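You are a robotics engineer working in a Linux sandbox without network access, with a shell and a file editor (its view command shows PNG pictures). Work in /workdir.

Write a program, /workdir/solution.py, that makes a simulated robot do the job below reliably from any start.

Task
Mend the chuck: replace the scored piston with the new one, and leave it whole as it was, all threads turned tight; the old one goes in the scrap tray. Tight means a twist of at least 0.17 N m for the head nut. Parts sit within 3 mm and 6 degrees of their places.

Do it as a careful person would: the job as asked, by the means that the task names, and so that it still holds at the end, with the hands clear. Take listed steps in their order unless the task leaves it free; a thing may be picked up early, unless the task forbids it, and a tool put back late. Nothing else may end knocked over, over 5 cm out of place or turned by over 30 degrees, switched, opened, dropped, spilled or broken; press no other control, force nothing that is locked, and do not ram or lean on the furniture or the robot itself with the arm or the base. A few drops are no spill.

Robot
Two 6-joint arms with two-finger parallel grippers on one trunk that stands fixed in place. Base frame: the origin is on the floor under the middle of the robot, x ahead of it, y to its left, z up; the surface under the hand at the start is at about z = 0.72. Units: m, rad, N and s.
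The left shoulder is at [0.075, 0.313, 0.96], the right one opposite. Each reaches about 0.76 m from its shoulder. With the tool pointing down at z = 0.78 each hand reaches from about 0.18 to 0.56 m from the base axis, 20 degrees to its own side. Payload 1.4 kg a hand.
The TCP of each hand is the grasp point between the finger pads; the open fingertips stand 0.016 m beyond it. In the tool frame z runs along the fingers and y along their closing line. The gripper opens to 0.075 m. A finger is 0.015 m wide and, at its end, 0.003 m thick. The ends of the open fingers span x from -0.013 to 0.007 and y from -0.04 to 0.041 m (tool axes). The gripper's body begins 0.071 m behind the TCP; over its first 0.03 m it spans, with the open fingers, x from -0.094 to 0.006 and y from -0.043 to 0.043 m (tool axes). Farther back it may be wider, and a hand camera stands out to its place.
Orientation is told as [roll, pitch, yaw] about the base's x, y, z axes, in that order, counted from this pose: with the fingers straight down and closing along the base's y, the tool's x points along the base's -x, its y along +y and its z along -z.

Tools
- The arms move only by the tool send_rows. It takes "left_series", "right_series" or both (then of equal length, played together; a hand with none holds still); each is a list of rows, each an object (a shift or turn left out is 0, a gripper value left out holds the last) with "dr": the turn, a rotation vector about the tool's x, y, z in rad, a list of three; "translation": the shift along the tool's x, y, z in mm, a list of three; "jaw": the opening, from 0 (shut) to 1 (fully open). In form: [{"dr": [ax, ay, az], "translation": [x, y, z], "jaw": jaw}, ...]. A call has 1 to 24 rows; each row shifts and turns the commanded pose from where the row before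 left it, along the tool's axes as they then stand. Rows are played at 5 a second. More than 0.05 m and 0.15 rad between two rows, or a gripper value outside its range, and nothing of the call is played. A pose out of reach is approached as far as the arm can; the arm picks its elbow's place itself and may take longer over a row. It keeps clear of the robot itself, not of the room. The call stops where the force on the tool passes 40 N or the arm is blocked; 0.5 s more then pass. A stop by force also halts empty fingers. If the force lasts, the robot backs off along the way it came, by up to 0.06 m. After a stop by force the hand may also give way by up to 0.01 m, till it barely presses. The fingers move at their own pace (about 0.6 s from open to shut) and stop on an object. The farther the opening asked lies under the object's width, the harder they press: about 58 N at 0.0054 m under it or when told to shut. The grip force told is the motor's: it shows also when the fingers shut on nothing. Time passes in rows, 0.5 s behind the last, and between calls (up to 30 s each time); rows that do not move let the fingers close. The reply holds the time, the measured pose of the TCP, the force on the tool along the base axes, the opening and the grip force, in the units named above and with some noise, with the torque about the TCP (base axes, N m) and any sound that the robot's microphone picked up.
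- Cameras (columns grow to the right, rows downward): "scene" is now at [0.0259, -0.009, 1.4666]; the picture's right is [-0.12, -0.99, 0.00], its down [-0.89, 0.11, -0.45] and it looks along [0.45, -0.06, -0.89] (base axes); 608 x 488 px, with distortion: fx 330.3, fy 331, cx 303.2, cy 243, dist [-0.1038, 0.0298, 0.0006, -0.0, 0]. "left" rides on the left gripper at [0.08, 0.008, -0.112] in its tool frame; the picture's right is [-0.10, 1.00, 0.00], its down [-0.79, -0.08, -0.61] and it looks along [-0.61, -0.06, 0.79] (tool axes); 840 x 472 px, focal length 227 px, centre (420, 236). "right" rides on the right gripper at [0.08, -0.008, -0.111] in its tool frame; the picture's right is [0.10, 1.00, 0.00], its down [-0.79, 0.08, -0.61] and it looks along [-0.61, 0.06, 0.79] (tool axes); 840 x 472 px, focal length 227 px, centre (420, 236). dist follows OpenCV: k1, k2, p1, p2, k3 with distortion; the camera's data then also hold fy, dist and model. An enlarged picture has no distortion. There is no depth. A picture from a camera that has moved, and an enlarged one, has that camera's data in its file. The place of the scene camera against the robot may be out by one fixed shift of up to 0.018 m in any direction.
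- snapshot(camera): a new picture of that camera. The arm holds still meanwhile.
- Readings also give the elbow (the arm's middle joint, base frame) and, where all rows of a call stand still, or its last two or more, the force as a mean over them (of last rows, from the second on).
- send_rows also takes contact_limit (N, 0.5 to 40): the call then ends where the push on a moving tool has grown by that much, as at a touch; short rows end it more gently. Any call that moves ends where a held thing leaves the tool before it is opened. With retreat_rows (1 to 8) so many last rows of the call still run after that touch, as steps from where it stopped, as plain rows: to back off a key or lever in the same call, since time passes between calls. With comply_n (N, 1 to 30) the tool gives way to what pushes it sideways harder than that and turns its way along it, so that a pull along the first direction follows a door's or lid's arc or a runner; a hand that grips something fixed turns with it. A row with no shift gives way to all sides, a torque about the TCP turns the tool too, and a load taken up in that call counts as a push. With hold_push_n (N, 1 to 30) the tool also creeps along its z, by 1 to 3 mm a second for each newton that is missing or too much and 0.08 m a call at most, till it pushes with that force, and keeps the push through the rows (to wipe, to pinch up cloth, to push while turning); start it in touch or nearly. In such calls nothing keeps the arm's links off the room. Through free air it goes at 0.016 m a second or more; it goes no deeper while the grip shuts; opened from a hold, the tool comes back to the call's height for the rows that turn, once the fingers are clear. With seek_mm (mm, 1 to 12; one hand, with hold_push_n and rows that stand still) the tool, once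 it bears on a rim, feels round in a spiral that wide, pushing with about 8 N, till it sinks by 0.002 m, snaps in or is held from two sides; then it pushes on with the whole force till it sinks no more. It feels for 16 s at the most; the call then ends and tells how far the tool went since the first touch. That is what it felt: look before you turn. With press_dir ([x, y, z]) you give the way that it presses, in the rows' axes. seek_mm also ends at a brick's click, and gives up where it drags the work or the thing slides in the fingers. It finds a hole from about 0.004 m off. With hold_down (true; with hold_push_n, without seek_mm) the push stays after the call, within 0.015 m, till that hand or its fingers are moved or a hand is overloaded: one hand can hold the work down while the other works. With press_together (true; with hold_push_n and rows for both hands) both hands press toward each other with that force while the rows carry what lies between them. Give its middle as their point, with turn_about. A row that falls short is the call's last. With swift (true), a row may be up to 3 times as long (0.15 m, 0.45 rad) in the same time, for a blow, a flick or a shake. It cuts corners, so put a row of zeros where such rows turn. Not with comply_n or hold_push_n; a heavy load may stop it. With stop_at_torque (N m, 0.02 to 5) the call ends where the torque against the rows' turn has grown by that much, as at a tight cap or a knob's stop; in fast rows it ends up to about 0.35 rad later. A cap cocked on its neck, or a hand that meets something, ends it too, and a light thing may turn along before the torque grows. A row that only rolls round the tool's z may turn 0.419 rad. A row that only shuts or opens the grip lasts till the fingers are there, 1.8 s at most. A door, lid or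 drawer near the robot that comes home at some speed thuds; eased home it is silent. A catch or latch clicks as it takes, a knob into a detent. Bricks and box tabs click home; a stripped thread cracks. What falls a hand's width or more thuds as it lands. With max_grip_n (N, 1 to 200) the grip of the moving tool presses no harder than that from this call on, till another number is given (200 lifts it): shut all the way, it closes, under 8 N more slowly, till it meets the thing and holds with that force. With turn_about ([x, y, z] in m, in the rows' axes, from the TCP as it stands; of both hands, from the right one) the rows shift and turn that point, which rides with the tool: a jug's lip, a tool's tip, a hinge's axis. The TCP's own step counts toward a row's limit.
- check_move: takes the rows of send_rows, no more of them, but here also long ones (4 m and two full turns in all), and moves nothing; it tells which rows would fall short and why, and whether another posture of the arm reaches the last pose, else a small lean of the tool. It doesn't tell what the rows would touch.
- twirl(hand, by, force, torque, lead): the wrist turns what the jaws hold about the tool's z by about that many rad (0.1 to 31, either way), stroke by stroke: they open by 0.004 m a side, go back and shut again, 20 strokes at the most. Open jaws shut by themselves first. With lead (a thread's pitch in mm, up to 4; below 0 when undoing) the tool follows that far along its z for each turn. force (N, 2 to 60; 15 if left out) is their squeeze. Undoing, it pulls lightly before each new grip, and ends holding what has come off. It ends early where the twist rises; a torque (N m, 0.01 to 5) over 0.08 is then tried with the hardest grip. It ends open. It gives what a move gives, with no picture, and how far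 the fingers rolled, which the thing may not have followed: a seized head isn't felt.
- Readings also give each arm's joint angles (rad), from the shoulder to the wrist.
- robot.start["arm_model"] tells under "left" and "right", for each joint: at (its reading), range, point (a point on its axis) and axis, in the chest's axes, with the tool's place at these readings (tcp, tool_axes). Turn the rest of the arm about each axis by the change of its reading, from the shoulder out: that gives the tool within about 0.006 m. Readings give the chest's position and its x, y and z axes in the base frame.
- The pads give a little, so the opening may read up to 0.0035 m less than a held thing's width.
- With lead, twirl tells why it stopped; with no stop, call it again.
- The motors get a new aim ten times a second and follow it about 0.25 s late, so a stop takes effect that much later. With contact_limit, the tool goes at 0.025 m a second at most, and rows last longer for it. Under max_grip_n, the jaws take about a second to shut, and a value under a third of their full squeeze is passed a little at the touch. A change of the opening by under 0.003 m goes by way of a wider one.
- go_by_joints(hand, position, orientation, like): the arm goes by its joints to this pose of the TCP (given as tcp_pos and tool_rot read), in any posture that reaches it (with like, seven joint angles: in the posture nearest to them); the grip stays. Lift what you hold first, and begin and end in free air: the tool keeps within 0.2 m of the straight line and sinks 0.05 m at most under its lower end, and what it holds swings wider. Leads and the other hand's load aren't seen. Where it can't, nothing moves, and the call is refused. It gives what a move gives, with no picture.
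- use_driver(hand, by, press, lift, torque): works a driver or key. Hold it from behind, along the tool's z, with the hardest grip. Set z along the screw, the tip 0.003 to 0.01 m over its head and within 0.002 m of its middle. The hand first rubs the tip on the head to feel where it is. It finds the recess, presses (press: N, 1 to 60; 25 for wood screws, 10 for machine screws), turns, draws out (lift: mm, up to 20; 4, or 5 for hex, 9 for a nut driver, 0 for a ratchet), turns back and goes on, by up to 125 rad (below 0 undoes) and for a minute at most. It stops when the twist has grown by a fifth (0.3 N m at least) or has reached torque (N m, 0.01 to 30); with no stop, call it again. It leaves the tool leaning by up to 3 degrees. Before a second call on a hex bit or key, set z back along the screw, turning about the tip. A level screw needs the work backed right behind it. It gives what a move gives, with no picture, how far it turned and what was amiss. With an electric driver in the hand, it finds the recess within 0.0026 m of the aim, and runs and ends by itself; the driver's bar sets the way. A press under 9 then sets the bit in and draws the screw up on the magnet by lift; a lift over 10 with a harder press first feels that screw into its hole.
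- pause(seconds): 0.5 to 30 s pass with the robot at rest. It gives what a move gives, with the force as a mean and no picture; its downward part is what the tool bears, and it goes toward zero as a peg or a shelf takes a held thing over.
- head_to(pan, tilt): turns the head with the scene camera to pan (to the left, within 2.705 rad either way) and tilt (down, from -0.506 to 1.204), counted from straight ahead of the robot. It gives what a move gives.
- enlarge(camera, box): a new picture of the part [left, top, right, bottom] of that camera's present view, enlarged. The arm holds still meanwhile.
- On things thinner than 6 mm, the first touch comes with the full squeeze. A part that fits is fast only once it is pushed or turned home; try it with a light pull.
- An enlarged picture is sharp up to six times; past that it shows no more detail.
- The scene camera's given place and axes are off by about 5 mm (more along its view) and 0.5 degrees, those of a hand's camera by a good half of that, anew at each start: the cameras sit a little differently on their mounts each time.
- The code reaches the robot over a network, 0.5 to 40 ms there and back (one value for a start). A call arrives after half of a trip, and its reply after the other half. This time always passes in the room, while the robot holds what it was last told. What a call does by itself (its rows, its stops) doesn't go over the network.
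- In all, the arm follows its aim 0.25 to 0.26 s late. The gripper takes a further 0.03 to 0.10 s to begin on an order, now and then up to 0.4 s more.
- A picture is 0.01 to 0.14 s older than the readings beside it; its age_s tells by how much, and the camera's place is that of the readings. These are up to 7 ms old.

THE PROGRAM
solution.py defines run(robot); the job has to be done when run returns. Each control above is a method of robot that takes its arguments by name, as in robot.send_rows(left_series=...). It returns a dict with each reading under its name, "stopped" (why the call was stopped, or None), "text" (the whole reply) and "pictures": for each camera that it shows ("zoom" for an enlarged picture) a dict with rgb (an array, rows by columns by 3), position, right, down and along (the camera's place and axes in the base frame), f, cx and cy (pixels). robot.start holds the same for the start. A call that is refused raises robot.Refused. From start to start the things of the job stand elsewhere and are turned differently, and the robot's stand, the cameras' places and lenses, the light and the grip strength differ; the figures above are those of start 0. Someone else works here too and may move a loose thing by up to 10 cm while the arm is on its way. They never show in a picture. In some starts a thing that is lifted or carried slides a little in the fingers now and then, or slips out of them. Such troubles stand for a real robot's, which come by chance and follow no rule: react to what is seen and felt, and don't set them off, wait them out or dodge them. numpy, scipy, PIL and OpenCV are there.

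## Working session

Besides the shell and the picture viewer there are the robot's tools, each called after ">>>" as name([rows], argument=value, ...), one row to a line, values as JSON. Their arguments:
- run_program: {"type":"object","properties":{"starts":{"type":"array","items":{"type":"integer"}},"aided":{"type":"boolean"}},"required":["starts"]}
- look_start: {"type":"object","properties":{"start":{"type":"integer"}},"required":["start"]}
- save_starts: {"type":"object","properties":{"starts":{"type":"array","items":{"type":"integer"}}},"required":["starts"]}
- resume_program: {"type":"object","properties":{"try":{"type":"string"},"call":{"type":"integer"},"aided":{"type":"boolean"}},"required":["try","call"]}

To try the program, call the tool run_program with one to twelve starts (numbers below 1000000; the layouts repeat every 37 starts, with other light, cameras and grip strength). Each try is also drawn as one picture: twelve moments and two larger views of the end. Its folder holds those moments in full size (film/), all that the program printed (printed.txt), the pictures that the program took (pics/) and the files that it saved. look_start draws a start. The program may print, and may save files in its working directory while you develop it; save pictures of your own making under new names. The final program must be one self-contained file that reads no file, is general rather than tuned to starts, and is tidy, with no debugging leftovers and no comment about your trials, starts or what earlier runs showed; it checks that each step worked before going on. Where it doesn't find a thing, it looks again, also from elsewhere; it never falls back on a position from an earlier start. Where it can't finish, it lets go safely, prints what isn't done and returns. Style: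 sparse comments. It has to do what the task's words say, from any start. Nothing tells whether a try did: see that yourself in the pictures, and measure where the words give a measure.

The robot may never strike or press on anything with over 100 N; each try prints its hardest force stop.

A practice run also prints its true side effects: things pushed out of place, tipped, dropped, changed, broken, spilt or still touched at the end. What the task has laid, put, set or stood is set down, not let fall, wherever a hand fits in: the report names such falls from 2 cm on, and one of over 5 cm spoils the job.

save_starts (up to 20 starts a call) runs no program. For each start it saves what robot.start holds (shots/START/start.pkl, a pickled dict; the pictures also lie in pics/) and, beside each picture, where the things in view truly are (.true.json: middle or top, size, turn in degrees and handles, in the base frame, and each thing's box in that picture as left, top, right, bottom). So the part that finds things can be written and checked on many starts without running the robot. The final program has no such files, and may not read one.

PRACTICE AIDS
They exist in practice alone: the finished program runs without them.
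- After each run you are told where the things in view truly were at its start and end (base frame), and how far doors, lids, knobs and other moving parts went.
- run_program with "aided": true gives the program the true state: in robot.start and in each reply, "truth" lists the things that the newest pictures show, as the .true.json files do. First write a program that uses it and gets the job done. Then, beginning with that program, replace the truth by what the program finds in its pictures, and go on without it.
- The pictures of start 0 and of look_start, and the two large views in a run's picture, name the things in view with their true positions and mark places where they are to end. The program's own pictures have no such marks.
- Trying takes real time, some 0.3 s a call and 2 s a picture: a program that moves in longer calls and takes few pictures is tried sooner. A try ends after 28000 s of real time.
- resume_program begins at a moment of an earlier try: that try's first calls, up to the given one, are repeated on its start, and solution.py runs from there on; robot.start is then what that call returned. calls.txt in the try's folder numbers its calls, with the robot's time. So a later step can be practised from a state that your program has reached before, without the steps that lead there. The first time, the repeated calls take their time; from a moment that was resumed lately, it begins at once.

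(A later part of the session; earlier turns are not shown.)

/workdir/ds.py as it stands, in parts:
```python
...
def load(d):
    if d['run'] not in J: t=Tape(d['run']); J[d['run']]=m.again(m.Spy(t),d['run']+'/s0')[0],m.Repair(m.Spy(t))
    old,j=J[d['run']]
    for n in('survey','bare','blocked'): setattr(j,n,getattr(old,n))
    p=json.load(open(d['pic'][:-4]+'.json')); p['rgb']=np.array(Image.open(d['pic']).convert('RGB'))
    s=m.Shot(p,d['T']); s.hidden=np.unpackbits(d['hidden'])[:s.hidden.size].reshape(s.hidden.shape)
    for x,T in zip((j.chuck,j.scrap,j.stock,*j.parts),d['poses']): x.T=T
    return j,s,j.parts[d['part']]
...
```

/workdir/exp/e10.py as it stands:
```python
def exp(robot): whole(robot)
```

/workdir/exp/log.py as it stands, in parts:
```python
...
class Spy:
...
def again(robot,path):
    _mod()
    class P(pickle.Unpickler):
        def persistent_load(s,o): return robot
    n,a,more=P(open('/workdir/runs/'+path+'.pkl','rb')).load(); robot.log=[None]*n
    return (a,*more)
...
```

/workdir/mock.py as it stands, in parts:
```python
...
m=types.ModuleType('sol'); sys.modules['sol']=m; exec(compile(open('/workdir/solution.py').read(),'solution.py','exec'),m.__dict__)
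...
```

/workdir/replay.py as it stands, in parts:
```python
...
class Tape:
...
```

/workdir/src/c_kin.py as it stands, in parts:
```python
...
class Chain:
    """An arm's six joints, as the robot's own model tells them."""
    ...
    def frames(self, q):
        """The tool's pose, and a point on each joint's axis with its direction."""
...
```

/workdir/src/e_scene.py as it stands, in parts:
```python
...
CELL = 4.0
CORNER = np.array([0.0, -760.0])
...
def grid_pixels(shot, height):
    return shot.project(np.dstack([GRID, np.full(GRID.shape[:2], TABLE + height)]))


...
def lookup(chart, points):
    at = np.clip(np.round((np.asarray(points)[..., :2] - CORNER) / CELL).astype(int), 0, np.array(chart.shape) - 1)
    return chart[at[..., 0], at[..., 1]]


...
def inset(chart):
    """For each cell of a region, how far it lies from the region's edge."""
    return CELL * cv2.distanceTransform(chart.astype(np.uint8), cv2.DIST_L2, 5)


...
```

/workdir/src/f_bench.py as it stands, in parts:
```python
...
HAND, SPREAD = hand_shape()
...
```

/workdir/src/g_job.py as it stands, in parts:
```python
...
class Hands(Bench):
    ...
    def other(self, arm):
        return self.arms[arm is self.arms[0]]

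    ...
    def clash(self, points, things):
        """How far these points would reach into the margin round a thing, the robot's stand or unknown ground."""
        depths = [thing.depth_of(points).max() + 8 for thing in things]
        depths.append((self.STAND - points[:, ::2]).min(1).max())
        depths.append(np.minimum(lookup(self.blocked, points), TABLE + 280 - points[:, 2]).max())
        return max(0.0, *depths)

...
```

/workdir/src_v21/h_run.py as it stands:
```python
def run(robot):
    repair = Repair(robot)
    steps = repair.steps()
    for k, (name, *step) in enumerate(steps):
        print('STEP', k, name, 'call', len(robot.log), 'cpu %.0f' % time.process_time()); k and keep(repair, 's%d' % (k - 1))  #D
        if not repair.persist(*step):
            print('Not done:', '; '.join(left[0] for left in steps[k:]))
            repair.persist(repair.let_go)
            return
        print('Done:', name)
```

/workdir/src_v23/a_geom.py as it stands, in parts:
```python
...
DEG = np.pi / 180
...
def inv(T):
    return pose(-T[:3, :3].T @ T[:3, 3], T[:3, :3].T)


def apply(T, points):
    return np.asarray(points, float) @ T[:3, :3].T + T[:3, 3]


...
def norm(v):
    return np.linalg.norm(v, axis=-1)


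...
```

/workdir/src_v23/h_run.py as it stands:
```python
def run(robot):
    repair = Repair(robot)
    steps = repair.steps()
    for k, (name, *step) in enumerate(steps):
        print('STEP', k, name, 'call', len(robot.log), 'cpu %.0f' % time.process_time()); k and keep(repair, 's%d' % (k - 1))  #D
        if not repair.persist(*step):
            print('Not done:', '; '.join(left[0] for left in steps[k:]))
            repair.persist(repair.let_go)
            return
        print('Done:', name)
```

```bash
cd /workdir && cat src/e_scene.py src/b2_parts.py; cat mk.sh; cat exp/e13.py; cat ed.py
```

```text
# ---------------------------------------------------------------- the table from above

CELL = 4.0
CORNER = np.array([0.0, -760.0])
GRID = CORNER + CELL * np.stack(np.mgrid[0:240, 0:380], -1)
ON_TABLE = stiffness((30, 30, 1.5), (0.2, 0.2, 20))
NO_MATCH = SimpleNamespace(merit=0.0, T=None)


def grid_pixels(shot, height):
    return shot.project(np.dstack([GRID, np.full(GRID.shape[:2], TABLE + height)]))


def from_above(shot, mask, height=0.0):
    pixels = grid_pixels(shot, height)
    return (sample(mask.astype(np.float32), pixels) > 0.5) & shot.shows(pixels, 1)


def lookup(chart, points):
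    at = np.clip(np.round((np.asarray(points)[..., :2] - CORNER) / CELL).astype(int), 0, np.array(chart.shape) - 1)
    return chart[at[..., 0], at[..., 1]]


def share(chart, size):
    return cv2.blur(chart.astype(np.float32), (int(size / CELL) | 1,) * 2)


def inset(chart):
    """For each cell of a region, how far it lies from the region's edge."""
    return CELL * cv2.distanceTransform(chart.astype(np.uint8), cv2.DIST_L2, 5)


def largest(mask, weight=None):
    labels = cv2.connectedComponents(mask.astype(np.uint8), connectivity=4)[1]
    sizes = np.bincount(labels.ravel(), (mask if weight is None else mask * weight).ravel())
    return mask & (labels == sizes.argmax())


def peaks(chart, apart, count):
    chart = chart.copy()
    for _ in range(count):
        at = GRID[np.unravel_index(chart.argmax(), chart.shape)]
        if chart.max() <= 0.02:
            return
        chart[norm(GRID - at) < apart] = 0
        yield at


class Survey:
    """What a wide shot tells of the table: where its top is bare, and where things of some colour stand."""

    def __init__(self, shot, gaze):
        self.shot, self.gaze, soft = shot, gaze, shot.soft(0.7)
        pixels = np.stack(np.meshgrid(*map(np.arange, shot.size)), -1)
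        level = shot.on_level(pixels, TABLE)
        ahead = (level[..., 0] > 220) & (norm(level[..., :2] - (330, 0)) < 380) & (shot.rays(pixels)[..., 2] < 0)
        self.calm = norm(np.concatenate(np.gradient(soft * (1, 0.5, 0.5), axis=(0, 1)), -1)) < 0.022
        light = soft[..., 0] > np.median(soft[ahead, 0] if ahead.any() else 0) - 0.5
        bare = largest(self.calm & light, ahead)
        self.tone = soft - (np.median(soft[bare & ahead], 0) if np.any(bare & ahead) else 0)
        bare = largest(bare & (abs(self.tone[..., 1]) < 0.09) & (abs(self.tone[..., 2] - 0.05) < 0.15), ahead)
        self.bare = from_above(shot, cv2.dilate(bare.astype(np.uint8), np.ones((3, 3), np.uint8)))
        top = np.zeros(self.bare.shape, np.uint8)
        if self.bare.any():
            cv2.fillConvexPoly(top, cv2.convexHull(np.argwhere(self.bare)[:, ::-1].astype(np.int32)), 1)
        self.top = top > 0

    def cells(self, stuff, height):
        """Where something of this colour would stand, if it is that high."""
        light, red, yellow = np.moveaxis(self.tone, -1, 0)
        masks = {'black': (light < -0.5) & (abs(red) < 0.55) & (yellow > -0.8), 'red': red > 0.9, 'blue': (yellow < -0.8) & (red < -0.3)}
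        return from_above(self.shot, masks[stuff], height)

    def places(self, stuff):
        """Likely places, the best first, of the dark chuck or of a red or blue tray."""
        height = {'black': 50, 'red': 15, 'blue': 6}[stuff]
        found = self.cells(stuff, height) & (inset(self.top) > height)
        return [np.r_[at, TABLE] for at in peaks(share(share(found, 90), 60) * share(self.bare, 220), 110, 4)]

    def news(self, earlier):
        """The cells at which something shows that an earlier survey did not."""
        now, then = (sample(survey.shot.tone, grid_pixels(survey.shot, 10)) for survey in (self, earlier))
        now -= cv2.GaussianBlur(np.clip(now - then, -0.2, 0.2), (0, 0), 10)
        change = now - np.clip(now, cv2.erode(then, None), cv2.dilate(then, None))
        return (norm(change * (1, 0.5, 0.5)) > 0.1) & ~from_above(self.shot, self.calm, 10)


def turns(count, period=np.pi):
    return [upright((0, 0, 0), period * k / count) for k in range(count)]


def hunt(shot, solids, places, rests, reach, others=(), prior=ON_TABLE, grain=1.5):
    """The best fit of a body that lies in one of these ways, within reach of one of these places."""
    found = []
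    for place in places:
        scale = shot.f / max(apply(inv(shot.T), place)[2], 50.0)
        for rest in rests:
            T = pose(place) @ rest
            outline = Outline(shot, solids, T, others)
            if len(outline.points) >= 25:
                shifts, scores = outline.scan(shot, reach * scale, max(2, int(grain * scale)))
                middle = apply(T, outline.points.mean(0))
                there = shot.on_level(shot.project(middle) + shifts[scores.argmax()], middle[2])
                found.append((scores.max(), pose(there - middle) @ T))
    found.sort(key=lambda item: -item[0])
    fits = [Fit([shot], solids, T, prior, others, slack=1.5 * grain) for _, T in found[:6]]
    fits = [Fit([shot], solids, fit.T, prior, others) for fit in fits]
    return max(fits, key=lambda fit: fit.merit, default=None)


def better(*fits):
    return max(fits, key=lambda fit: fit.merit)
# ---------------------------------------------------------------- the parts

# Colour of the top and of the side, and how much brightness and hue vary.
STUFF = {
    'table': ((205, 185, 145), (205, 185, 145), 0.25, 0.08),
    'black': ((40, 38, 33), (35, 33, 28), 0.3, 0.1),
    'body': ((155, 162, 120), (110, 113, 78), 0.25, 0.1),
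    'label': ((165, 152, 127), (165, 152, 127), 0.2, 0.08),
    'gasket': ((110, 42, 34), (88, 35, 27), 0.25, 0.2),
    'head': ((80, 80, 64), (64, 59, 42), 0.25, 0.1),
    'steel': ((185, 170, 146), (150, 132, 100), 0.4, 0.12),
    'mirror': ((160, 146, 128), (160, 142, 110), 0.6, 0.25),
    'rust': ((100, 72, 49), (86, 60, 39), 0.25, 0.12),
    'brass': ((175, 138, 80), (190, 148, 76), 0.42, 0.15),
    'ring': ((60, 75, 90), (60, 75, 90), 0.35, 0.4),
    'red': ((160, 52, 40), (130, 42, 33), 0.25, 0.3),
    'blue': ((78, 100, 126), (62, 78, 98), 0.25, 0.3),
    'hole': ((35, 30, 22), (35, 30, 22), 0.6, 0.2),
    'finger': ((55, 52, 47), (55, 52, 47), 0.3, 0.1),
}
STUFF_ROW = {name: k for k, name in enumerate(STUFF)}
LOOKS = np.array([[*tone(v[side]), v[2], v[3], v[3]] for v in STUFF.values() for side in (0, 1)], np.float32)
# The sides of bare metal take on the colour of what it stands on, more or less.
SHINE = np.array([side * (name in ('mirror', 'rust', 'brass')) for name in STUFF for side in (0, 1)])
TINTS = (LOOKS - LOOKS[0])[:, :3] * np.repeat([name in ('red', 'blue', 'gasket') for name in STUFF], 2)[:, None]
TINTS = np.c_[TINTS, 0.15 * abs(TINTS)]

TABLE = 720.0
STUDS = [(-45.0, 0.0), (45.0, 0.0)]
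SIGNS = [(1, 1), (-1, 1), (-1, -1), (1, -1)]
BODY = [slab('black', 148.9, 78.4, 1.5, 0, 8.4), slab('body', 112.2, 44.5, 3, 8.4, 66),
        slab('label', 60.1, 0.2, 0, 21.6, 50, (0, -22.3)), hole(25.4, 66),
        *[disc('steel', 9.1, 8.4, 11.7, (66.35 * a, 31.25 * b)) for a, b in SIGNS],
        *[disc('steel', 5.8, 92, 104.4, at, rims=(1,)) for at in STUDS]]
# The studs' shanks and the air fittings show no dependable edges, but a hand has to keep clear of them.
FITTINGS = [slab('black', 24, 36, 1, 8.4, 58, (-67, 0)), *[disc('steel', 6, 66, 104, at) for at in STUDS]]
GASKET = [slab('gasket', 116, 48, 3, 0.2, 4.9), hole(17.3, 4.9), *[hole(7.6, 4.9, at) for at in STUDS]]
JAW = np.array([(16.6, 0), (26.9, 0), (26.9, 12.8), (11.25, 12.8)])
HEAD = [slab('head', 112, 44, 3, 0, 26), hole(12, 26), *[hole(7.4, 26, at) for at in STUDS],
        *[Solid('black', (JAW * (a, b))[::a * b], 0, 26, 34) for a, b in SIGNS]]
NUT = [disc('mirror', 25, 8.5, 17.2, rims=(0,)), disc('mirror', 24.5, 17.2, 17.8, rims=(1,)),
       disc('mirror', 13, 0, 8.5, rims=(0,)), hole(6.7, 17.8), hole(6.7, 0)]
BUSH = [disc('brass', 26, 4.5, 15), disc('brass', 16, 0, 4.5, rims=(0,)), hole(11.2, 15), hole(11.2, 0)]


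def piston(stuff, seals):
    return [disc(stuff, 23.9, 0.8, 16), disc(seals, 24.1, 3.2, 6.1), disc(seals, 24.1, 10.2, 13.1),
            disc(stuff, 10, 16, 42.5, rims=(0,)), disc(stuff, 7.6, 42.5, 44, rims=(1,))]


def tray(stuff, length, width, height):
    walls = [slab(stuff, length - 20, 3.5, 0, 0, height, (0, s * (width / 2 - 1.75))) for s in (1, -1)]
    walls += [slab(stuff, 3.5, width - 20, 0, 0, height, (s * (length / 2 - 1.75), 0)) for s in (1, -1)]
    return [slab(stuff, length - 1, width - 1, 12, 0, 4, rims=()), *walls]


# The outline of a finger as its own hand's camera sees it, from the pad's far edge round the tip.
FINGER = np.array([(-30.7, 0.05, -21.2), (-24.7, 0.05, -9.7), (-17.6, 0.05, 1.6), (-11.3, 0.05, 9.1), (-4.2, 0.05, 16.4),
                   (7.5, 0.05, 15.25), (6.17, 0.6, 15.38), (6.17, 2.0, 15.38), (6.18, 2.94, 13.87), (6.27, 4.82, 3.32),
                   (6.37, 6.92, -8.75), (6.4, 7.83, -12.77), (6.5, 12.84, -24.84), (6.6, 17.82, -36.91),
                   (6.67, 21.2, -44.95), (6.72, 23.03, -50.99)])
FINGER_SAMPLES = (5, 5, 5, 5, 5, 0, 5, 0, 10, 10, 3, 10, 10, 6, 4)
TIP = 16.0


class FingerOutline(Outline):
    def __init__(self, shot, corners, T, others=()):
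        spans = list(zip(corners[:-1], corners[1:], FINGER_SAMPLES))
        points = np.array([a + (b - a) * (k + 0.5) / n for a, b, n in spans for k in range(n)]) + (0, shot.width / 2, 0)
        along = np.array([(b - a) / norm(b - a) for a, b, n in spans for _ in range(n)])
        points, along = np.vstack([points, points * (1, -1, 1)]), np.vstack([along, along * (-1, 1, -1)])
        pixels = shot.project(apply(T, points))
        tangent = shot.project(apply(T, points + 0.1 * along)) - pixels
        keep = shot.shows(pixels)
        self.points, self.pixels = points[keep], pixels[keep]
        self.normal = (tangent[:, ::-1] * (1, -1) / norm(tangent)[:, None])[keep]
        step = LOOKS[0, :3] - LOOKS[2 * STUFF_ROW['finger'], :3]
        self.step, self.spread = np.tile(step, (keep.sum(), 1)), np.tile((0.6, 0.4, 0.4), (keep.sum(), 1))
#!/bin/bash
S="src/a_geom.py src/b_vision.py src/b2_parts.py src/c_kin.py src/d_arm.py src/e_scene.py src/f_bench.py src/g_job.py src/h_run.py"
if [ "$1" = final ]; then for f in $S; do grep -v '#D$' $f; [ $f = src/h_run.py ] || { echo; echo; }; done > solution.py
else for f in $S exp/log.py "$@"; do cat $f; echo; echo; done > solution.py; fi
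python3 -m py_compile solution.py
RNG=np.random.default_rng(START+11); SEEN=set()
def mishap(j,arm,path):
    p=arm.part
    if not p or p.astray or not p.round or p in SEEN: return
    SEEN.add(p)
    if p is j.nuts[1] and START%2 or p is j.old and not START%2: return
    for _ in range(300):
        at=j.chuck.T[:3,3]+np.r_[RNG.uniform(-140,140,2),0] if arm is j.arm else np.r_[arm.T[:2,3]+RNG.uniform(-90,90,2),TABLE]
        goal=hand(at+UP*RNG.uniform(45,75),arm.bearing(at)+RNG.uniform(-1,1),RNG.choice([-30,45,55])*DEG)
        if lookup(inset(j.bare),at)>90 and arm.room(goal,raised(goal,40))>6*DEG and not j.clash(apply(goal,HAND+SPREAD*40),j.things(p)): break
    else: return
    j.travel(arm,goal); arm.part=None; arm.jaws(p.span+8)
    print('INJECT',len(j.robot.log),p.name,arm.T[:3,3]); arm.play([],rest=3); arm.go(raised(arm.T,25)); arm.part=p
    arm.jaws(0)
def exp(robot):
    j=Repair(robot)
    for k,(name,step,*parts) in enumerate(j.steps()[:8]):
        print('STEP', k, name, 'call', len(robot.log), 'cpu %.0f' % time.process_time()); k and keep(j, 's%d' % (k - 1))
        for attempt in range(4):
            try:
                if attempt: j.regroup()
                step(*parts); break
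            except (Trouble,robot.Refused) as t: print(f'Trouble: {t}.'); print('TROUBLE', len(robot.log)); truth(robot, '')
        else:
            print('Not done:',name); j.persist(j.let_go)
def sub(path,a,b):
    path='/workdir/src/'+path if '/' not in path else path
    s=open(path).read(); assert s.count(a)==1,(path,s.count(a),a); open(path,'w').write(s.replace(a,b))
def method(path,name,new):
    """replace a def (method or function) by new text"""
    import re
    path='/workdir/src/'+path if '/' not in path else path
    L=open(path).read().split('\n'); k=[i for i,l in enumerate(L) if re.match(r'\s*def '+name+r'\(',l)]; assert len(k)==1,(name,k); k=k[0]
    ind=len(L[k])-len(L[k].lstrip()); e=k+1
    while e<len(L) and (not L[e].strip() or len(L[e])-len(L[e].lstrip())>ind): e+=1
    while not L[e-1].strip(): e-=1
    new=new.strip('\n').split('\n') if new.strip() else []
    if not new: e+=1
    open(path,'w').write('\n'.join(L[:k]+new+L[e:]))
```

```bash
cd /workdir && cat mock.py; cat t30.py; cat stops.py; cat rs.py; cat exp/log.py; ls shots | tr '\n' ' '
```

```text
"""Kinematic stand-in with stubbed hand vision: catches crashes and planning failures."""
from replay import *
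import time
m=types.ModuleType('sol'); sys.modules['sol']=m; exec(compile(open('/workdir/solution.py').read(),'solution.py','exec'),m.__dict__)
globals().update({k:v for k,v in m.__dict__.items() if not k.startswith('__') and k not in('run',)})
m.Arm.STICK=m.Arm.PLAY=m.Arm.DRAG=np.zeros(6); m.Arm.SPRING=m.Arm.SPRING*3
class Mock:
    Refused=Tape.Refused
    def __init__(s,j,last):
        s.j=j; s.last=dict(last); s.start=j.robot.start; s.t=0; s.aim={a.side:a.aim for a in j.arms}; s.w={a.side:75. for a in j.arms}; s.q={a.side:a.q for a in j.arms}; s.turn={n:0. for n in j.nuts}; s.grab=None
    def send_rows(s,**k):
        for a in s.j.arms:
            rows=k.get(a.side+'_series')
            if not rows: continue
            assert len(rows)<=24
            for r in rows:
                f=3 if k.get('swift') else 1; assert norm(np.array(r['translation'],float))<=50*f and norm(np.array(r.get('dr',[0,0,0]),float))<=.15*f
                old=s.aim[a.side]; T=s.aim[a.side]=old@pose(r['translation'],rot(r.get('dr',[0,0,0]))); s.t+=.2
                s.q[a.side],ok=a.chain.solve(T,s.q[a.side])
                if not ok: print('MOCK out of reach')
                tip=apply(nudged(T,a.error(T,s.q[a.side])),UP*TIP)
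                if s.grab: s.turn[s.grab]=max(s.turn[s.grab]+wrap(heading(T)-heading(old)),-9 if s.hard else min(0,s.turn[s.grab]))
                if 'jaw' in r:
                    s.grab=None; s.w[a.side]=r['jaw']*75; s.hard=k.get('max_grip_n',200)>50
                    if r['jaw']==0:
                        p=min((p for p in s.j.parts if p.T is not None),key=lambda p:norm(apply(p.T,UP*p.grip)-tip)+30*(p.seated and p not in s.j.nuts and p is not s.j.stack()[1])); s.w[a.side]=p.span-1.3
                        if p in s.j.nuts and p.seated: s.grab=p
            s.t+=.5; T=s.aim[a.side]; true=nudged(T,a.error(T,s.q[a.side])); mz=.1
            if a.part:
                P=true@a.part.in_hand; z=s.j.floor_at(P[:3,3])[2]
                if s.j.chuck.covers(P[:3,3]): z=TABLE+a.part.seat[2]+5*(a.part in s.j.nuts)
                if a.part in s.j.nuts and P[2,3]<z and z>800 and not s.grab: s.grab=a.part; s.turn[a.part]=38
                T=raised(T,max(0,z-P[2,3]))
            if s.grab and s.turn[s.grab]<37.9: T=raised(T,min(0,TABLE+108-apply(true,UP*TIP)[2])); mz+=max(0,-s.turn[s.grab])*.7+.1*(s.turn[s.grab]<0)
            s.last.update({a.side+'_tcp_pos':T[:3,3]/1000,a.side+'_tool_rot':Rotation.from_matrix(T[:3,:3]@DOWN).as_euler('xyz'),a.side+'_joint angles':np.insert(a.chain.solve(T,s.q[a.side])[0],2,0),a.side+'_grip_width':s.w[a.side]/1000,a.side+'_moment':[0,0,mz]})
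        return dict(s.last,stopped=None,text='',t=s.t)
def go(run):
    t=Tape(run); spy=m.Spy(t); j=m.Repair(spy)
    old=m.again(spy,run+'/s0')[0]; spy.log=[]
    for a in j.arms: a.take(t.tape[1][3]); a.aim=a.read; a.parked=True
    for n in('survey','bare','blocked'): setattr(j,n,getattr(old,n))
    for a,b in zip([j.chuck,j.scrap,j.stock,*j.parts],[old.chuck,old.scrap,old.stock,*old.parts]): a.T=b.T
    j.arm=j.arms[old.arms.index(old.arm)]; j.keep_place(j.gasket); j.keep_place(j.head)
    spy.r=Mock(j,t.tape[1][3])
    for n in('fix','see','see_held','see_on_chuck'): setattr(j,n,lambda *a:True)
    for a in j.arms: a.find_mount=lambda:True
    for k,s in enumerate(j.steps()[1:]): print("STEP",k,s[0],spy.r.t,time.process_time()); assert j.persist(*s[1:])
    print('DONE',run,spy.r.t)
if __name__=='__main__': go(sys.argv[1])
from mock import *
import traceback
def setup(run):
    t=Tape(run); spy=m.Spy(t); j=m.Repair(spy)
    old=m.again(spy,run+'/s0')[0]; spy.log=[]
    for a in j.arms: a.take(t.tape[1][3]); a.aim=a.read; a.parked=True
    for n in('survey','bare','blocked'): setattr(j,n,getattr(old,n))
    for a,b in zip([j.chuck,j.scrap,j.stock,*j.parts],[old.chuck,old.scrap,old.stock,*old.parts]): a.T=b.T
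    j.arm=j.arms[old.arms.index(old.arm)]; j.keep_place(j.gasket); j.keep_place(j.head)
    spy.r=Mock(j,t.tape[1][3])
    for n in('fix','see','see_held','see_on_chuck'): setattr(j,n,lambda *a:True)
    for a in j.arms: a.find_mount=lambda:True
    return j
if __name__=='__main__':
    j=setup('017_start3')
    try:
        with contextlib.redirect_stdout(io.StringIO()):
            for s in j.steps()[1:3]: s[1](*s[2:])
    except m.Trouble: 
        traceback.print_exc(); a=j.arm; print(np.degrees(a.q), a.T, a.part.T, a.part.in_hand)
import pickle,glob,sys,numpy as np
np.set_printoptions(precision=0,suppress=True,linewidth=200)
for f in sorted(glob.glob('runs/%s_*/log.pkl'%sys.argv[1])):
    L=pickle.load(open(f,'rb')); k=0
    for l in L:
        if l and l[1]=='send_rows' and (l[3]['stopped'] or 'out of reach' in l[3]['text']):
            side='left' if 'left_series' in l[2] else 'right'; r=l[3]; k+=1
            t=[x for x in r['text'].split('\n') if 'reach' in x or 'stopped' in x]
            if k<3: print(f[5:-8],l[0],side[0],np.degrees(r[side+'_joint angles'])[[0,1,3,4,5,6]],np.array(r[side+'_tcp_pos'])*1000,np.array(r[side+'_elbow'])*1000,t[0][:170])
import sys,re,ast
def view(run,keys,lo=0,hi=1e9):
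    name=''; prev=None; n=0
    for l in open('/workdir/runs/%s/out.txt'%run):
        s=l.strip()
        m=re.match(r'(?:fix|see|held|match|sits|TROUBLE|INJECT|FOUND) (\d+)',s)
        if m: n=int(m[1])
        if s.startswith(('INJECT','Trouble')): name=next((w for w in('nut','bush','gasket','scored','new','jaw head') if w in s),name)
        if not lo<=n<=hi: continue
        if s.startswith('TRUTH'):
            if not(prev or '').startswith(('TROUBLE','FOUND')): continue
            s='   true '+' '.join('%s y%d t%d'%([int(round(1000*v)) for v in t[1]],t[2],t[3]) for t in ast.literal_eval(s[6:]) if name in t[0] and t[1])
            if s==view.last: continue
            view.last=s
        elif not s.startswith(keys): prev=s; continue
        prev=s; print(re.sub(r'(\d\d\.\d)\d+',r'\1',re.sub(' +',' ',s))[:170])
view.last=''
K=('INJECT','Trouble','FOUND','GRAB','LAY','CRASH')
a=sys.argv
view(a[1],K+tuple(a[4:]),*map(int,a[2:4]))
import pickle, time, os, sys, types
np.set_printoptions(precision=2,suppress=True,linewidth=200,legacy='1.25')
U=np.array([1,1,1,DEG,DEG,DEG])
START=int(os.getcwd().split('start')[-1]) if '_start' in os.getcwd() else -1
class Spy:
    def __init__(s,robot): s.r=robot; s.start=robot.start; s.Refused=robot.Refused; s.log=[]; s.truth=robot.start.get('truth')
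    def __getattr__(s,name):
        def f(**k):
            r=getattr(s.r,name)(**k); s.last=r; s.truth=r.get('truth')
            s.log.append((len(s.log)+1,name,k,{a:b for a,b in r.items() if a!='pictures'}))
            extra=[l for l in r['text'].split('\n') if l and not l.startswith(('left_','right_','t:','chest','head pan','left joints','right joints','taken')) and 'times; it has' not in l]
            if (extra and name not in('enlarge','snapshot')) or r['stopped']: print('   #',len(s.log),name,r.get('t'),extra)
            return r
        return f
def show(a,tag=''):
    print(len(a.robot.log),tag,'T',a.T[:3,3].round(1),'aim-read',(gap(a.aim,a.read)/U).round(1),'F',a.force,'M',a.moment,'w %.1f %.0f'%(a.width,a.squeeze))
def truth(robot,*names):
    print('   TRUTH',[(t['name'],t.get('centre'),t.get('yaw'),t.get('tilt')) for t in robot.truth or [] if any(n in t['name'] for n in names)])
whole=run
def run(robot):
    s=Spy(robot); old=sys.stdout; sys.stdout=open('out.txt','w',buffering=1); pickle.dump(robot.start,open('start.pkl','wb'))
    try: exp(s); sys.stdout.flush(); print("DONE",[l.strip()[9:50] for l in open("out.txt") if l.startswith("Not done")],sum(l.startswith("Trouble") for l in open("out.txt")),"troubles",file=old)
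    except Exception as e:
        import traceback; print('CRASH',traceback.format_exc()); print('CRASH',repr(e),file=old)
    finally: pickle.dump(s.log,open('log.pkl','wb')); sys.stdout=old
def _mod():
    m=types.ModuleType('sol'); sys.modules['sol']=m
    for k,v in list(globals().items()):
        if isinstance(v,type) and v.__module__ in('<run_path>','sol','__main__'): v.__module__='sol'; setattr(m,k,v)
def keep(a,name,*more):
    _mod(); r=a.robot
    class P(pickle.Pickler):
        def persistent_id(s,o): return 'robot' if o is r else None
    with open(name+'.pkl','wb') as f: P(f).dump((len(r.log),a,more))
def again(robot,path):
    _mod()
    class P(pickle.Unpickler):
        def persistent_load(s,o): return robot
    n,a,more=P(open('/workdir/runs/'+path+'.pkl','rb')).load(); robot.log=[None]*n
    return (a,*more)
def bias(j,seat,attempt): return seat
def mishap(j,arm,path): pass
0 1 10 11 12 13 14 15 16 17 18 19 2 20 21 22 23 24 25 26 27 28 29 3 30 31 32 33 34 35 36 4 5 6 7 8 9 
```

```bash
cd /workdir && python3 stops.py 024 | cut -c1-260 | head -50
```

```text
024_start0 622 l [68. 70. 36. 47. 89.  1.] [ 278. -248.  807.] [ 161.   52. 1050.] left hand out of reach, approached as far as the arm can: row 4 (row 4: the arm would meet the other arm; short by 0.01 m and 0.0 rad)
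024_start0 624 l [68. 70. 36. 47. 89.  1.] [ 278. -248.  807.] [ 161.   52. 1050.] left hand out of reach, approached as far as the arm can: row 1 (row 1: the arm would meet the other arm; short by 0.008 m and 0.017 rad)
024_start1 912 r [ -1. -13. 138.  53.  91.  10.] [ 222. -298.  885.] [  21. -299. 1217.] right hand out of reach, approached as far as the arm can: row 14 (row 14: the arm would meet the robot's body; short by 0.002 m and 0.122 rad)
024_start1 1110 r [ -2. -14. 139.  51.  92.  14.] [ 224. -302.  882.] [  16. -298. 1216.] right hand out of reach, approached as far as the arm can: row 13 (row 13: the arm would meet the robot's body; short by 0.002 m and 0.105 rad)
024_start18 389 l [ 1. 60. 22. 75. 99. 33.] [603. 291. 945.] [ 309.  295. 1091.] stopped in row 12 (left hand): the force on the tool passed its limit at 40 N (the readings are from after the stop); the commanded pose is now the measured one
024_start18 522 l [  5.  39.  88.  45.  70. -54.] [483. 239. 820.] [ 247.  283. 1164.] stopped in row 19 (left hand): the arm was blocked; the commanded pose is now the measured one
024_start3 619 l [-22.  61.  56.  80.  56.  52.] [489. 343. 853.] [ 293.  395. 1086.] stopped in row 9 (left hand): the arm was blocked; the commanded pose is now the measured one
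024_start3 621 l [-21.  63.  55.  78.  56.  52.] [498. 340. 845.] [ 297.  393. 1082.] stopped in row 14 (left hand): the arm was blocked; the commanded pose is now the measured one
024_start34 325 l [-25.  56.  67.  77.  89.   3.] [384. 447. 816.] [ 275.  401. 1109.] stopped in row 14 (left hand): the arm was blocked; the commanded pose is now the measured one
024_start34 327 l [-23.  57.  68.  75.  89.   3.] [388. 435. 804.] [ 281.  395. 1104.] stopped in row 13 (left hand): the arm was blocked; the commanded pose is now the measured one
024_start5 203 l [ -2. -50. 140.  47. 100.  10.] [254. 328. 984.] [-121.  294. 1131.] left hand out of reach, approached as far as the arm can: row 20 (row 20: the arm would meet the robot's body; short by 0.011 m and 0.0 rad)
024_start5 221 l [ -0. -49. 140.  47. 101.  11.] [256. 324. 984.] [-120.  300. 1133.] left hand out of reach, approached as far as the arm can: row 19 (row 19: the arm would meet the robot's body; short by 0.005 m and 0.0 rad)
```

```bash
cd /workdir && cat > t50.py <<'E'
import cv2,numpy as np,glob,sys
ims=[]
for s in map(int,sys.argv[1:]):
    f=glob.glob(f'shots/{s}/pics/*scene.png')[0]; im=cv2.imread(f); im=cv2.resize(im,None,fx=.62,fy=.62,interpolation=cv2.INTER_AREA); cv2.putText(im,str(s),(5,20),0,.7,(0,255,255),2); ims.append(im)
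while len(ims)%4: ims.append(ims[0]*0)
cv2.imwrite('/tmp/m.png',np.vstack([np.hstack(ims[k:k+4]) for k in range(0,len(ims),4)]))
E
python3 t50.py 0 1 3 5 12 18 22 34 8 11 16 23
```

```text
(no output)
```

View /tmp/m.png

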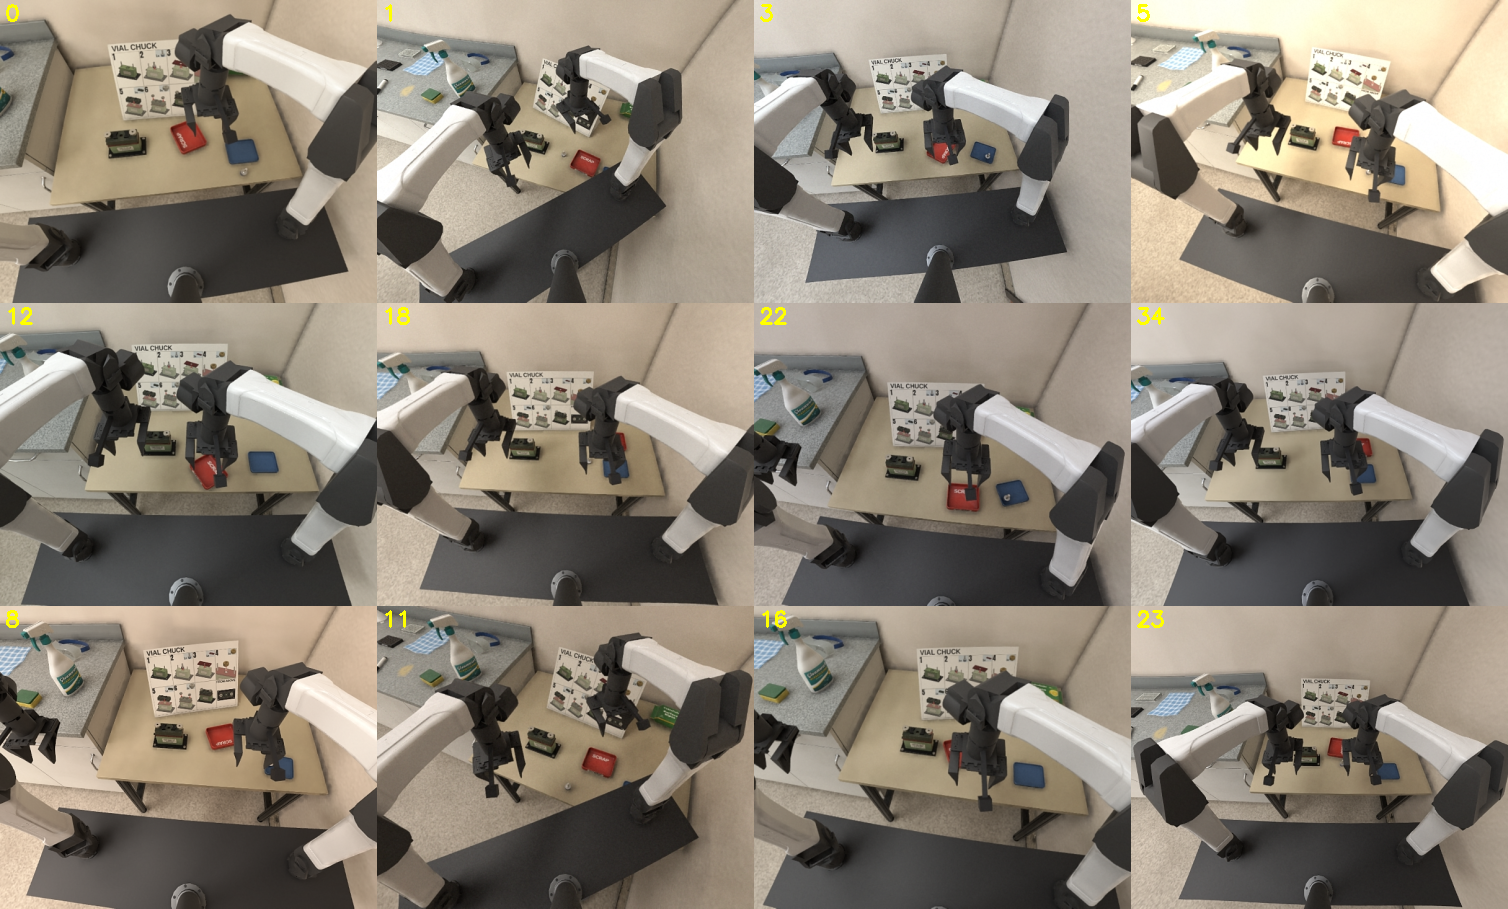

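```bash
cd /workdir && ./mk.sh exp/e10.py && cat > t51.py <<'E'
from t30 import *
import pickle,glob
np.set_printoptions(precision=0,suppress=True,linewidth=200)
for s in (0,1,3,5,18,34):
    run='024_start%d'%s
    t=Tape(run); spy=m.Spy(t); j=m.again(spy,run+'/s0')[0]
    L=pickle.load(open('runs/%s/log.pkl'%run,'rb')); k=0; last=None
    for l in L:
        if l and l[1]=='send_rows' and (l[3]['stopped'] or 'out of reach' in l[3]['text']):
            side='left' if 'left_series' in l[2] else 'right'; r=l[3]; a=j.arms[side=='right']
            q=np.array(r[side+'_joint angles'])[Chain.JOINTS]
            if last is not None and abs(q-last).max()<.15: continue
            last=q
            T,P,A=a.chain.frames(q); pts=apply(T,HAND+SPREAD*r[side+'_grip_width']*1000)
            print(run,l[0],side,np.degrees(q),(r['stopped'] or 'oor')[:30]); print('   pts',*P[2:],'tcp',T[:3,3],'z',T[:3,2]*100,'blocked',lookup(j.blocked,P[2:]),'hand',round(j.clash(pts,())), 'at',pts[lookup(j.blocked,pts).argmax()])
            if s==0:
                o=j.other(a); T,P,A=o.chain.frames(np.array(r[o.side+'_joint angles'])[Chain.JOINTS]); print('   other',*P,T[:3,3])
a=j.arms[0]; print(np.degrees(a.chain.range).T); T,P,A=a.chain.frames(np.array([0,.5,1.5,1.1,1.57,0])); print(P,apply(inv(T),P))
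E
python3 t51.py
```

```text
024_start0 622 left [68. 70. 36. 47. 89.  1.] oor
   pts [ 161.   52. 1050.] [ 257. -181. 1041.] [ 283. -245.  993.] [ 275. -228.  944.] tcp [ 279. -247.  807.] z [ 15. -43. -89.] blocked [0. 0. 0. 0.] hand 0 at [ 287. -256.  794.]
   other [  60. -300.  919.] [  80. -303.  960.] [  -5. -290. 1210.] [ 224. -325. 1310.] [ 288. -335. 1256.] [ 265. -329. 1209.] [ 276. -325. 1071.]
024_start1 912 right [ -1. -13. 138.  53.  91.  10.] oor
   pts [  21. -299. 1217.] [ 256. -302. 1127.] [ 299. -303. 1054.] [ 261. -303. 1018.] tcp [ 222. -298.  885.] z [   4.   -2. -100.] blocked [36.  0.  0.  0.] hand 0 at [ 234. -262.  869.]
024_start3 619 left [-22.  61.  56.  80.  56.  52.] stopped in row 9 (left hand): 
   pts [ 294.  395. 1086.] [ 521.  487. 1028.] [535. 493. 946.] [500. 457. 930.] tcp [489. 343. 852.] z [ -2. -61. -79.] blocked [0. 0. 0. 0.] hand 24 at [470. 547. 968.]
024_start5 203 left [ -2. -50. 140.  47. 100.  10.] oor
   pts [-121.  294. 1131.] [ 125.  302. 1189.] [ 204.  304. 1162.] [ 198.  311. 1109.] tcp [254. 328. 984.] z [ 66.  20. -72.] blocked [60.  0.  0.  0.] hand 0 at [257. 368. 976.]
024_start18 389 left [ 1. 60. 22. 75. 99. 33.] stopped in row 12 (left hand):
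   pts [ 309.  294. 1091.] [ 544.  289. 1183.] [ 609.  287. 1129.] [ 586.  293. 1082.] tcp [603. 290. 945.] z [ 38.  15. -91.] blocked [0. 0. 0. 0.] hand 0 at [ 688.  281. 1030.]
024_start18 522 left [  5.  39.  88.  45.  70. -54.] stopped in row 19 (left hand):
   pts [ 247.  283. 1164.] [ 478.  263. 1064.] [527. 258. 996.] [491. 249. 957.] tcp [483. 239. 820.] z [ 10. -35. -93.] blocked [0. 0. 0. 0.] hand 0 at [512. 244. 804.]
024_start18 566 left [ 17.  59.  57.  77.  95. -69.] stopped in row 6 (left hand): 
   pts [ 296.  226. 1095.] [ 531.  153. 1041.] [552. 146. 960.] [509. 163. 935.] tcp [484. 227. 815.] z [-18.  16. -97.] blocked [0. 0. 0. 0.] hand 0 at [504. 227. 794.]
024_start18 631 left [ 14.  39.  90.  42.  85. -61.] stopped in row 15 (left hand):
   pts [ 242.  255. 1164.] [ 463.  200. 1055.] [512. 188. 987.] [478. 193. 947.] tcp [483. 218. 811.] z [ 12. -13. -98.] blocked [0. 0. 0. 0.] hand 0 at [510. 219. 798.]
024_start18 635 left [ 15.  43.  84.  50.  84. -71.] stopped in row 8 (left hand): 
   pts [ 253.  249. 1153.] [ 478.  191. 1055.] [520. 180. 983.] [483. 186. 946.] tcp [483. 214. 811.] z [  2. -11. -99.] blocked [0. 0. 0. 0.] hand 0 at [506. 210. 796.]
024_start34 325 left [-25.  56.  67.  77.  89.   3.] stopped in row 14 (left hand):
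   pts [ 275.  401. 1109.] [ 491.  502. 1028.] [503. 508. 945.] [459. 486. 925.] tcp [384. 447. 816.] z [-29. -15. -94.] blocked [0. 0. 0. 0.] hand 20 at [499. 553. 991.]
[[-148.  -88.   17.  -88.    2. -118.]
 [ 173.  118.  175.   88.  178.  118.]]
[[  60.  300.  919.]
 [  80.  300.  960.]
 [ 206.  300. 1191.]
 [ 454.  300. 1144.]
 [ 497.  300. 1072.]
 [ 459.  300. 1035.]] [[ 359.    0.  -32.]
 [ 338.    0.  -72.]
 [ 202.   -0. -298.]
 [ -44.   -0. -240.]
 [ -83.    0. -166.]
 [ -44.    0. -131.]]
```

```bash
cd /workdir && cat > t52.py <<'E'
from t30 import *
import pickle,glob
ims=[]
for s,pts in ((3,[(535,493),(470,547),(489,343)]),(34,[(503,508),(499,553),(384,447)]),(18,[(603,290),(688,281)])):
    run='024_start%d'%s
    t=Tape(run); spy=m.Spy(t); j=m.again(spy,run+'/s0')[0]; sh=j.survey.shot
    row=[]
    for h in (0,180):
        px=grid_pixels(sh,h).astype(np.float32); im=cv2.remap(sh.rgb,px[...,0],px[...,1],1)[...,::-1].copy()
        im=cv2.resize(im,None,fx=2,fy=2); b=cv2.resize((j.blocked>0).astype(np.uint8),None,fx=2,fy=2)
        cv2.drawContours(im,cv2.findContours(b,cv2.RETR_LIST,cv2.CHAIN_APPROX_NONE)[0],-1,(0,0,255),1)
        for p in pts: cv2.circle(im,tuple(((np.array(p)-CORNER)/CELL*2).astype(int)[::-1].tolist()),3,(0,255,0),-1)
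        row.append(im[::-1,::-1])
    ims.append(np.hstack(row))
cv2.imwrite('/tmp/m.png',np.vstack(ims))
E
python3 t52.py
```

```text
(no output)
```

View /tmp/m.png

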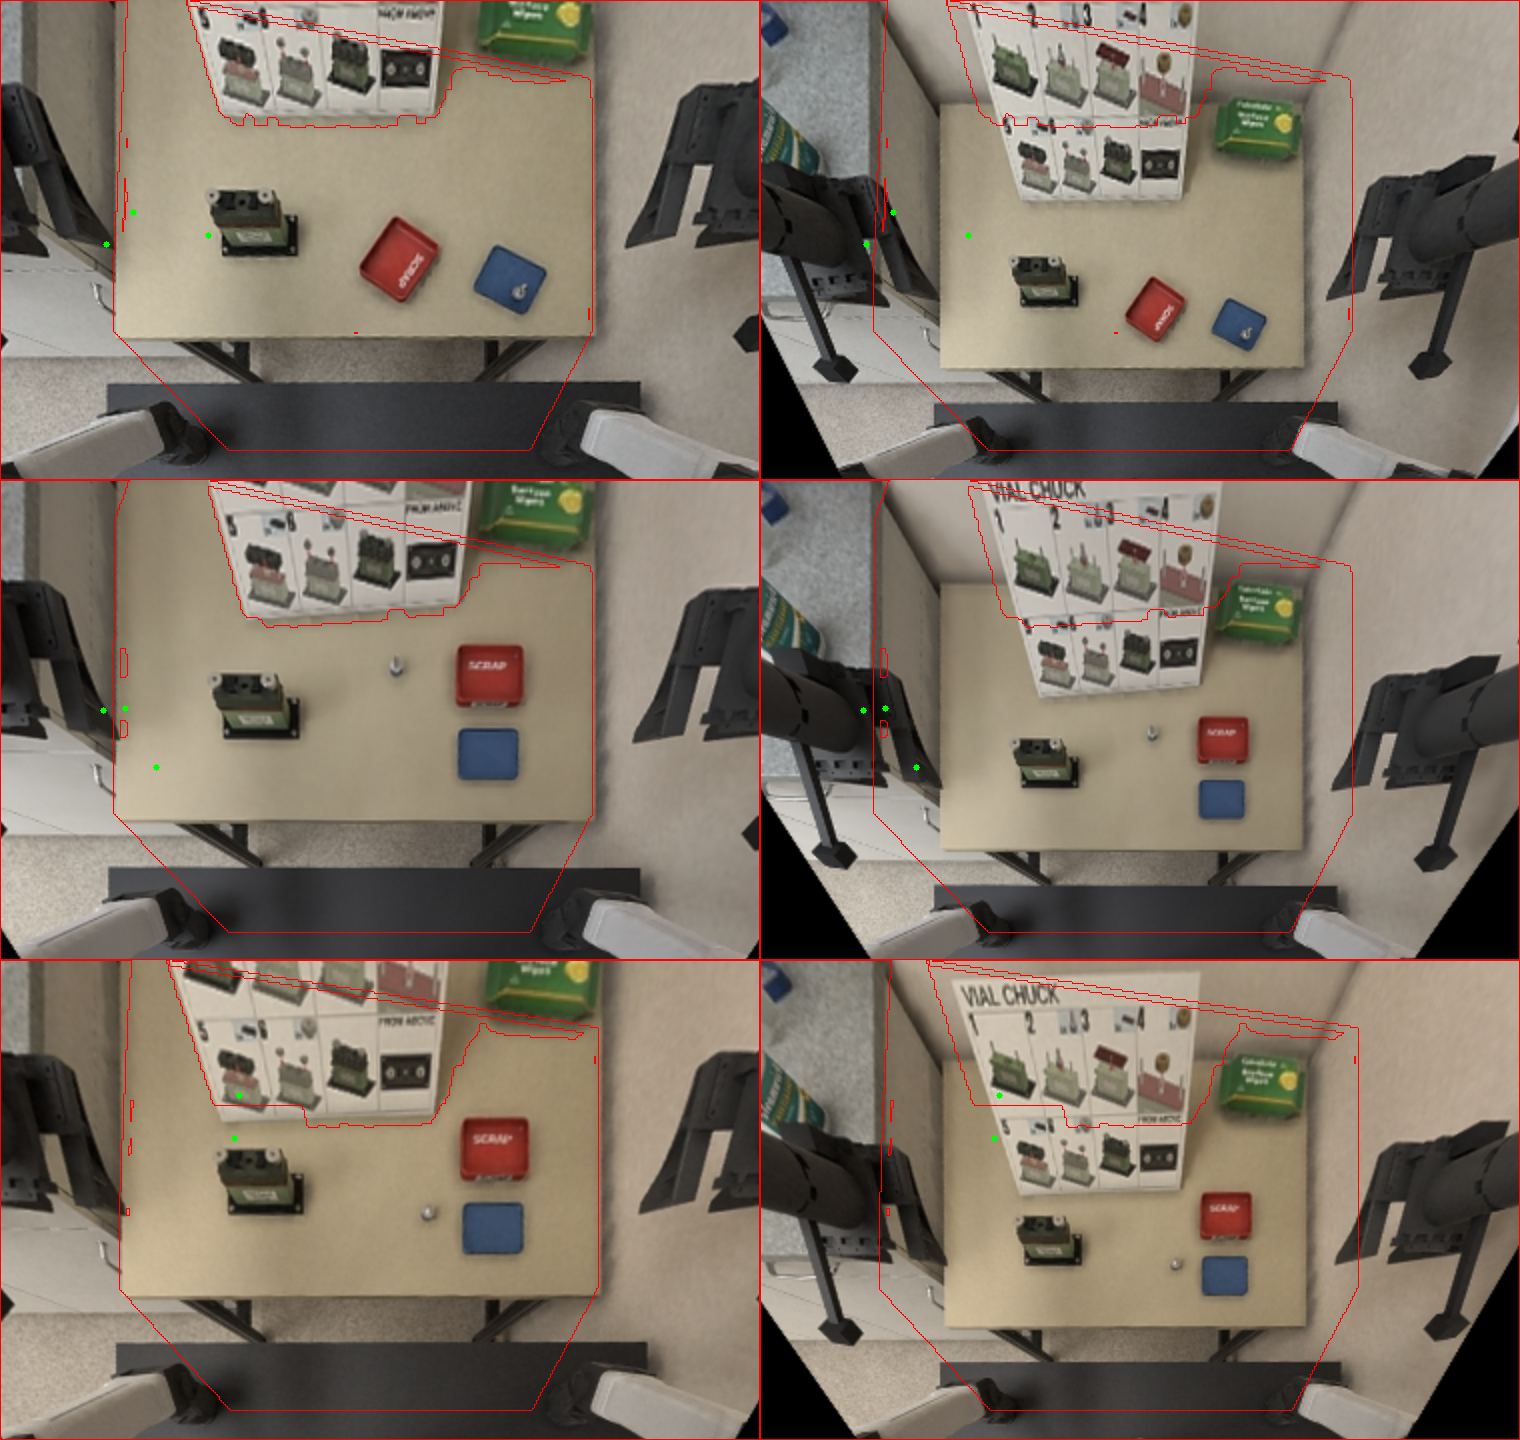

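```bash
cd /workdir && ls runs | sed 's/_start.*//' | uniq -c | tr '\n' ' '; cat > t53.py <<'E'
from t30 import *
import pickle,glob
np.set_printoptions(precision=0,suppress=True,linewidth=200)
for d in sorted(glob.glob('runs/017_*')+glob.glob('runs/018_*')+glob.glob('runs/019_*')+glob.glob('runs/020_*')):
    run=d[5:]
    if not os.path.exists(d+'/s0.pkl'): continue
    t=Tape(run); spy=m.Spy(t); j=m.again(spy,run+'/s0')[0]
    signed=j.blocked-inset(j.blocked<=0)
    L=pickle.load(open('runs/%s/log.pkl'%run,'rb')); R=[]
    for l in L[40:]:
        if l and l[1]=='send_rows':
            side='left' if 'left_series' in l[2] else 'right'; r=l[3]; a=j.arms[side=='right']; o=j.other(a)
            q=np.array(r[side+'_joint angles'])[Chain.JOINTS]
            T,P,A=a.chain.frames(q); pts=apply(T,HAND+SPREAD*r[side+'_grip_width']*1000)
            R.append((q[2]/DEG,-np.minimum(lookup(signed,P[3:]),1000-P[3:,2]).max(),norm(pts-P[1]).min(),norm(P[3:]-np.array(r[o.side+'_tcp_pos'])*1000).min(),-norm(np.array(r[side+'_force']))))
    R=np.array(R); print(run,R.min(0),'q3 at max force',round(R[R[:,4].argmin(),0]))
E
python3 t53.py
```

```text
      1 003       1 004       1 005       6 006       1 007       1 008       3 009       1 010       1 011       4 012       1 013       1 014       8 015       4 016      12 017       1 018       1 019      12 020      12 021      12 022      12 023      12 024 017_start11 [ 34.  68. 118. 389. -22.] q3 at max force 38
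017_start12 [ 38.  67. 177. 260. -26.] q3 at max force 103
017_start16 [ 30. 117. 234. 258. -32.] q3 at max force 96
017_start19 [ 17. 104. 142. 405. -20.] q3 at max force 34
017_start20 [ 64.  42. 108. 267. -16.] q3 at max force 146
017_start23 [ 30.  20. 174. 340. -21.] q3 at max force 37
017_start3 [ 36. 107. 158. 122. -14.] q3 at max force 89
017_start33 [ 52. 107. 152. 205. -15.] q3 at max force 54
017_start4 [ 54.  60. 107. 147. -14.] q3 at max force 112
017_start5 [ 38.  50. 174. 277. -21.] q3 at max force 56
017_start8 [ 27. 152. 167. 418. -29.] q3 at max force 27
020_start1 [ 39.  70. 132. 422. -22.] q3 at max force 43
020_start12 [ 47.  61. 181. 258. -20.] q3 at max force 52
020_start13 [ 44.  59. 176. 162. -19.] q3 at max force 45
020_start16 [ 28.  60. 175. 257. -20.] q3 at max force 42
020_start23 [ 32.  72. 176. 342. -21.] q3 at max force 43
020_start25 [ 35.  72. 173. 247. -20.] q3 at max force 53
020_start29 [ 32.  41. 171. 206. -17.] q3 at max force 37
020_start30 [ 45.  50. 159. 245. -16.] q3 at max force 48
020_start34 [ 44. 108. 177. 212. -15.] q3 at max force 88
020_start35 [ 52.  20. 173. 185. -15.] q3 at max force 59
020_start6 [ 39.  87. 175. 226. -16.] q3 at max force 47
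020_start8 [ 38.  70. 169. 312. -22.] q3 at max force 45
```

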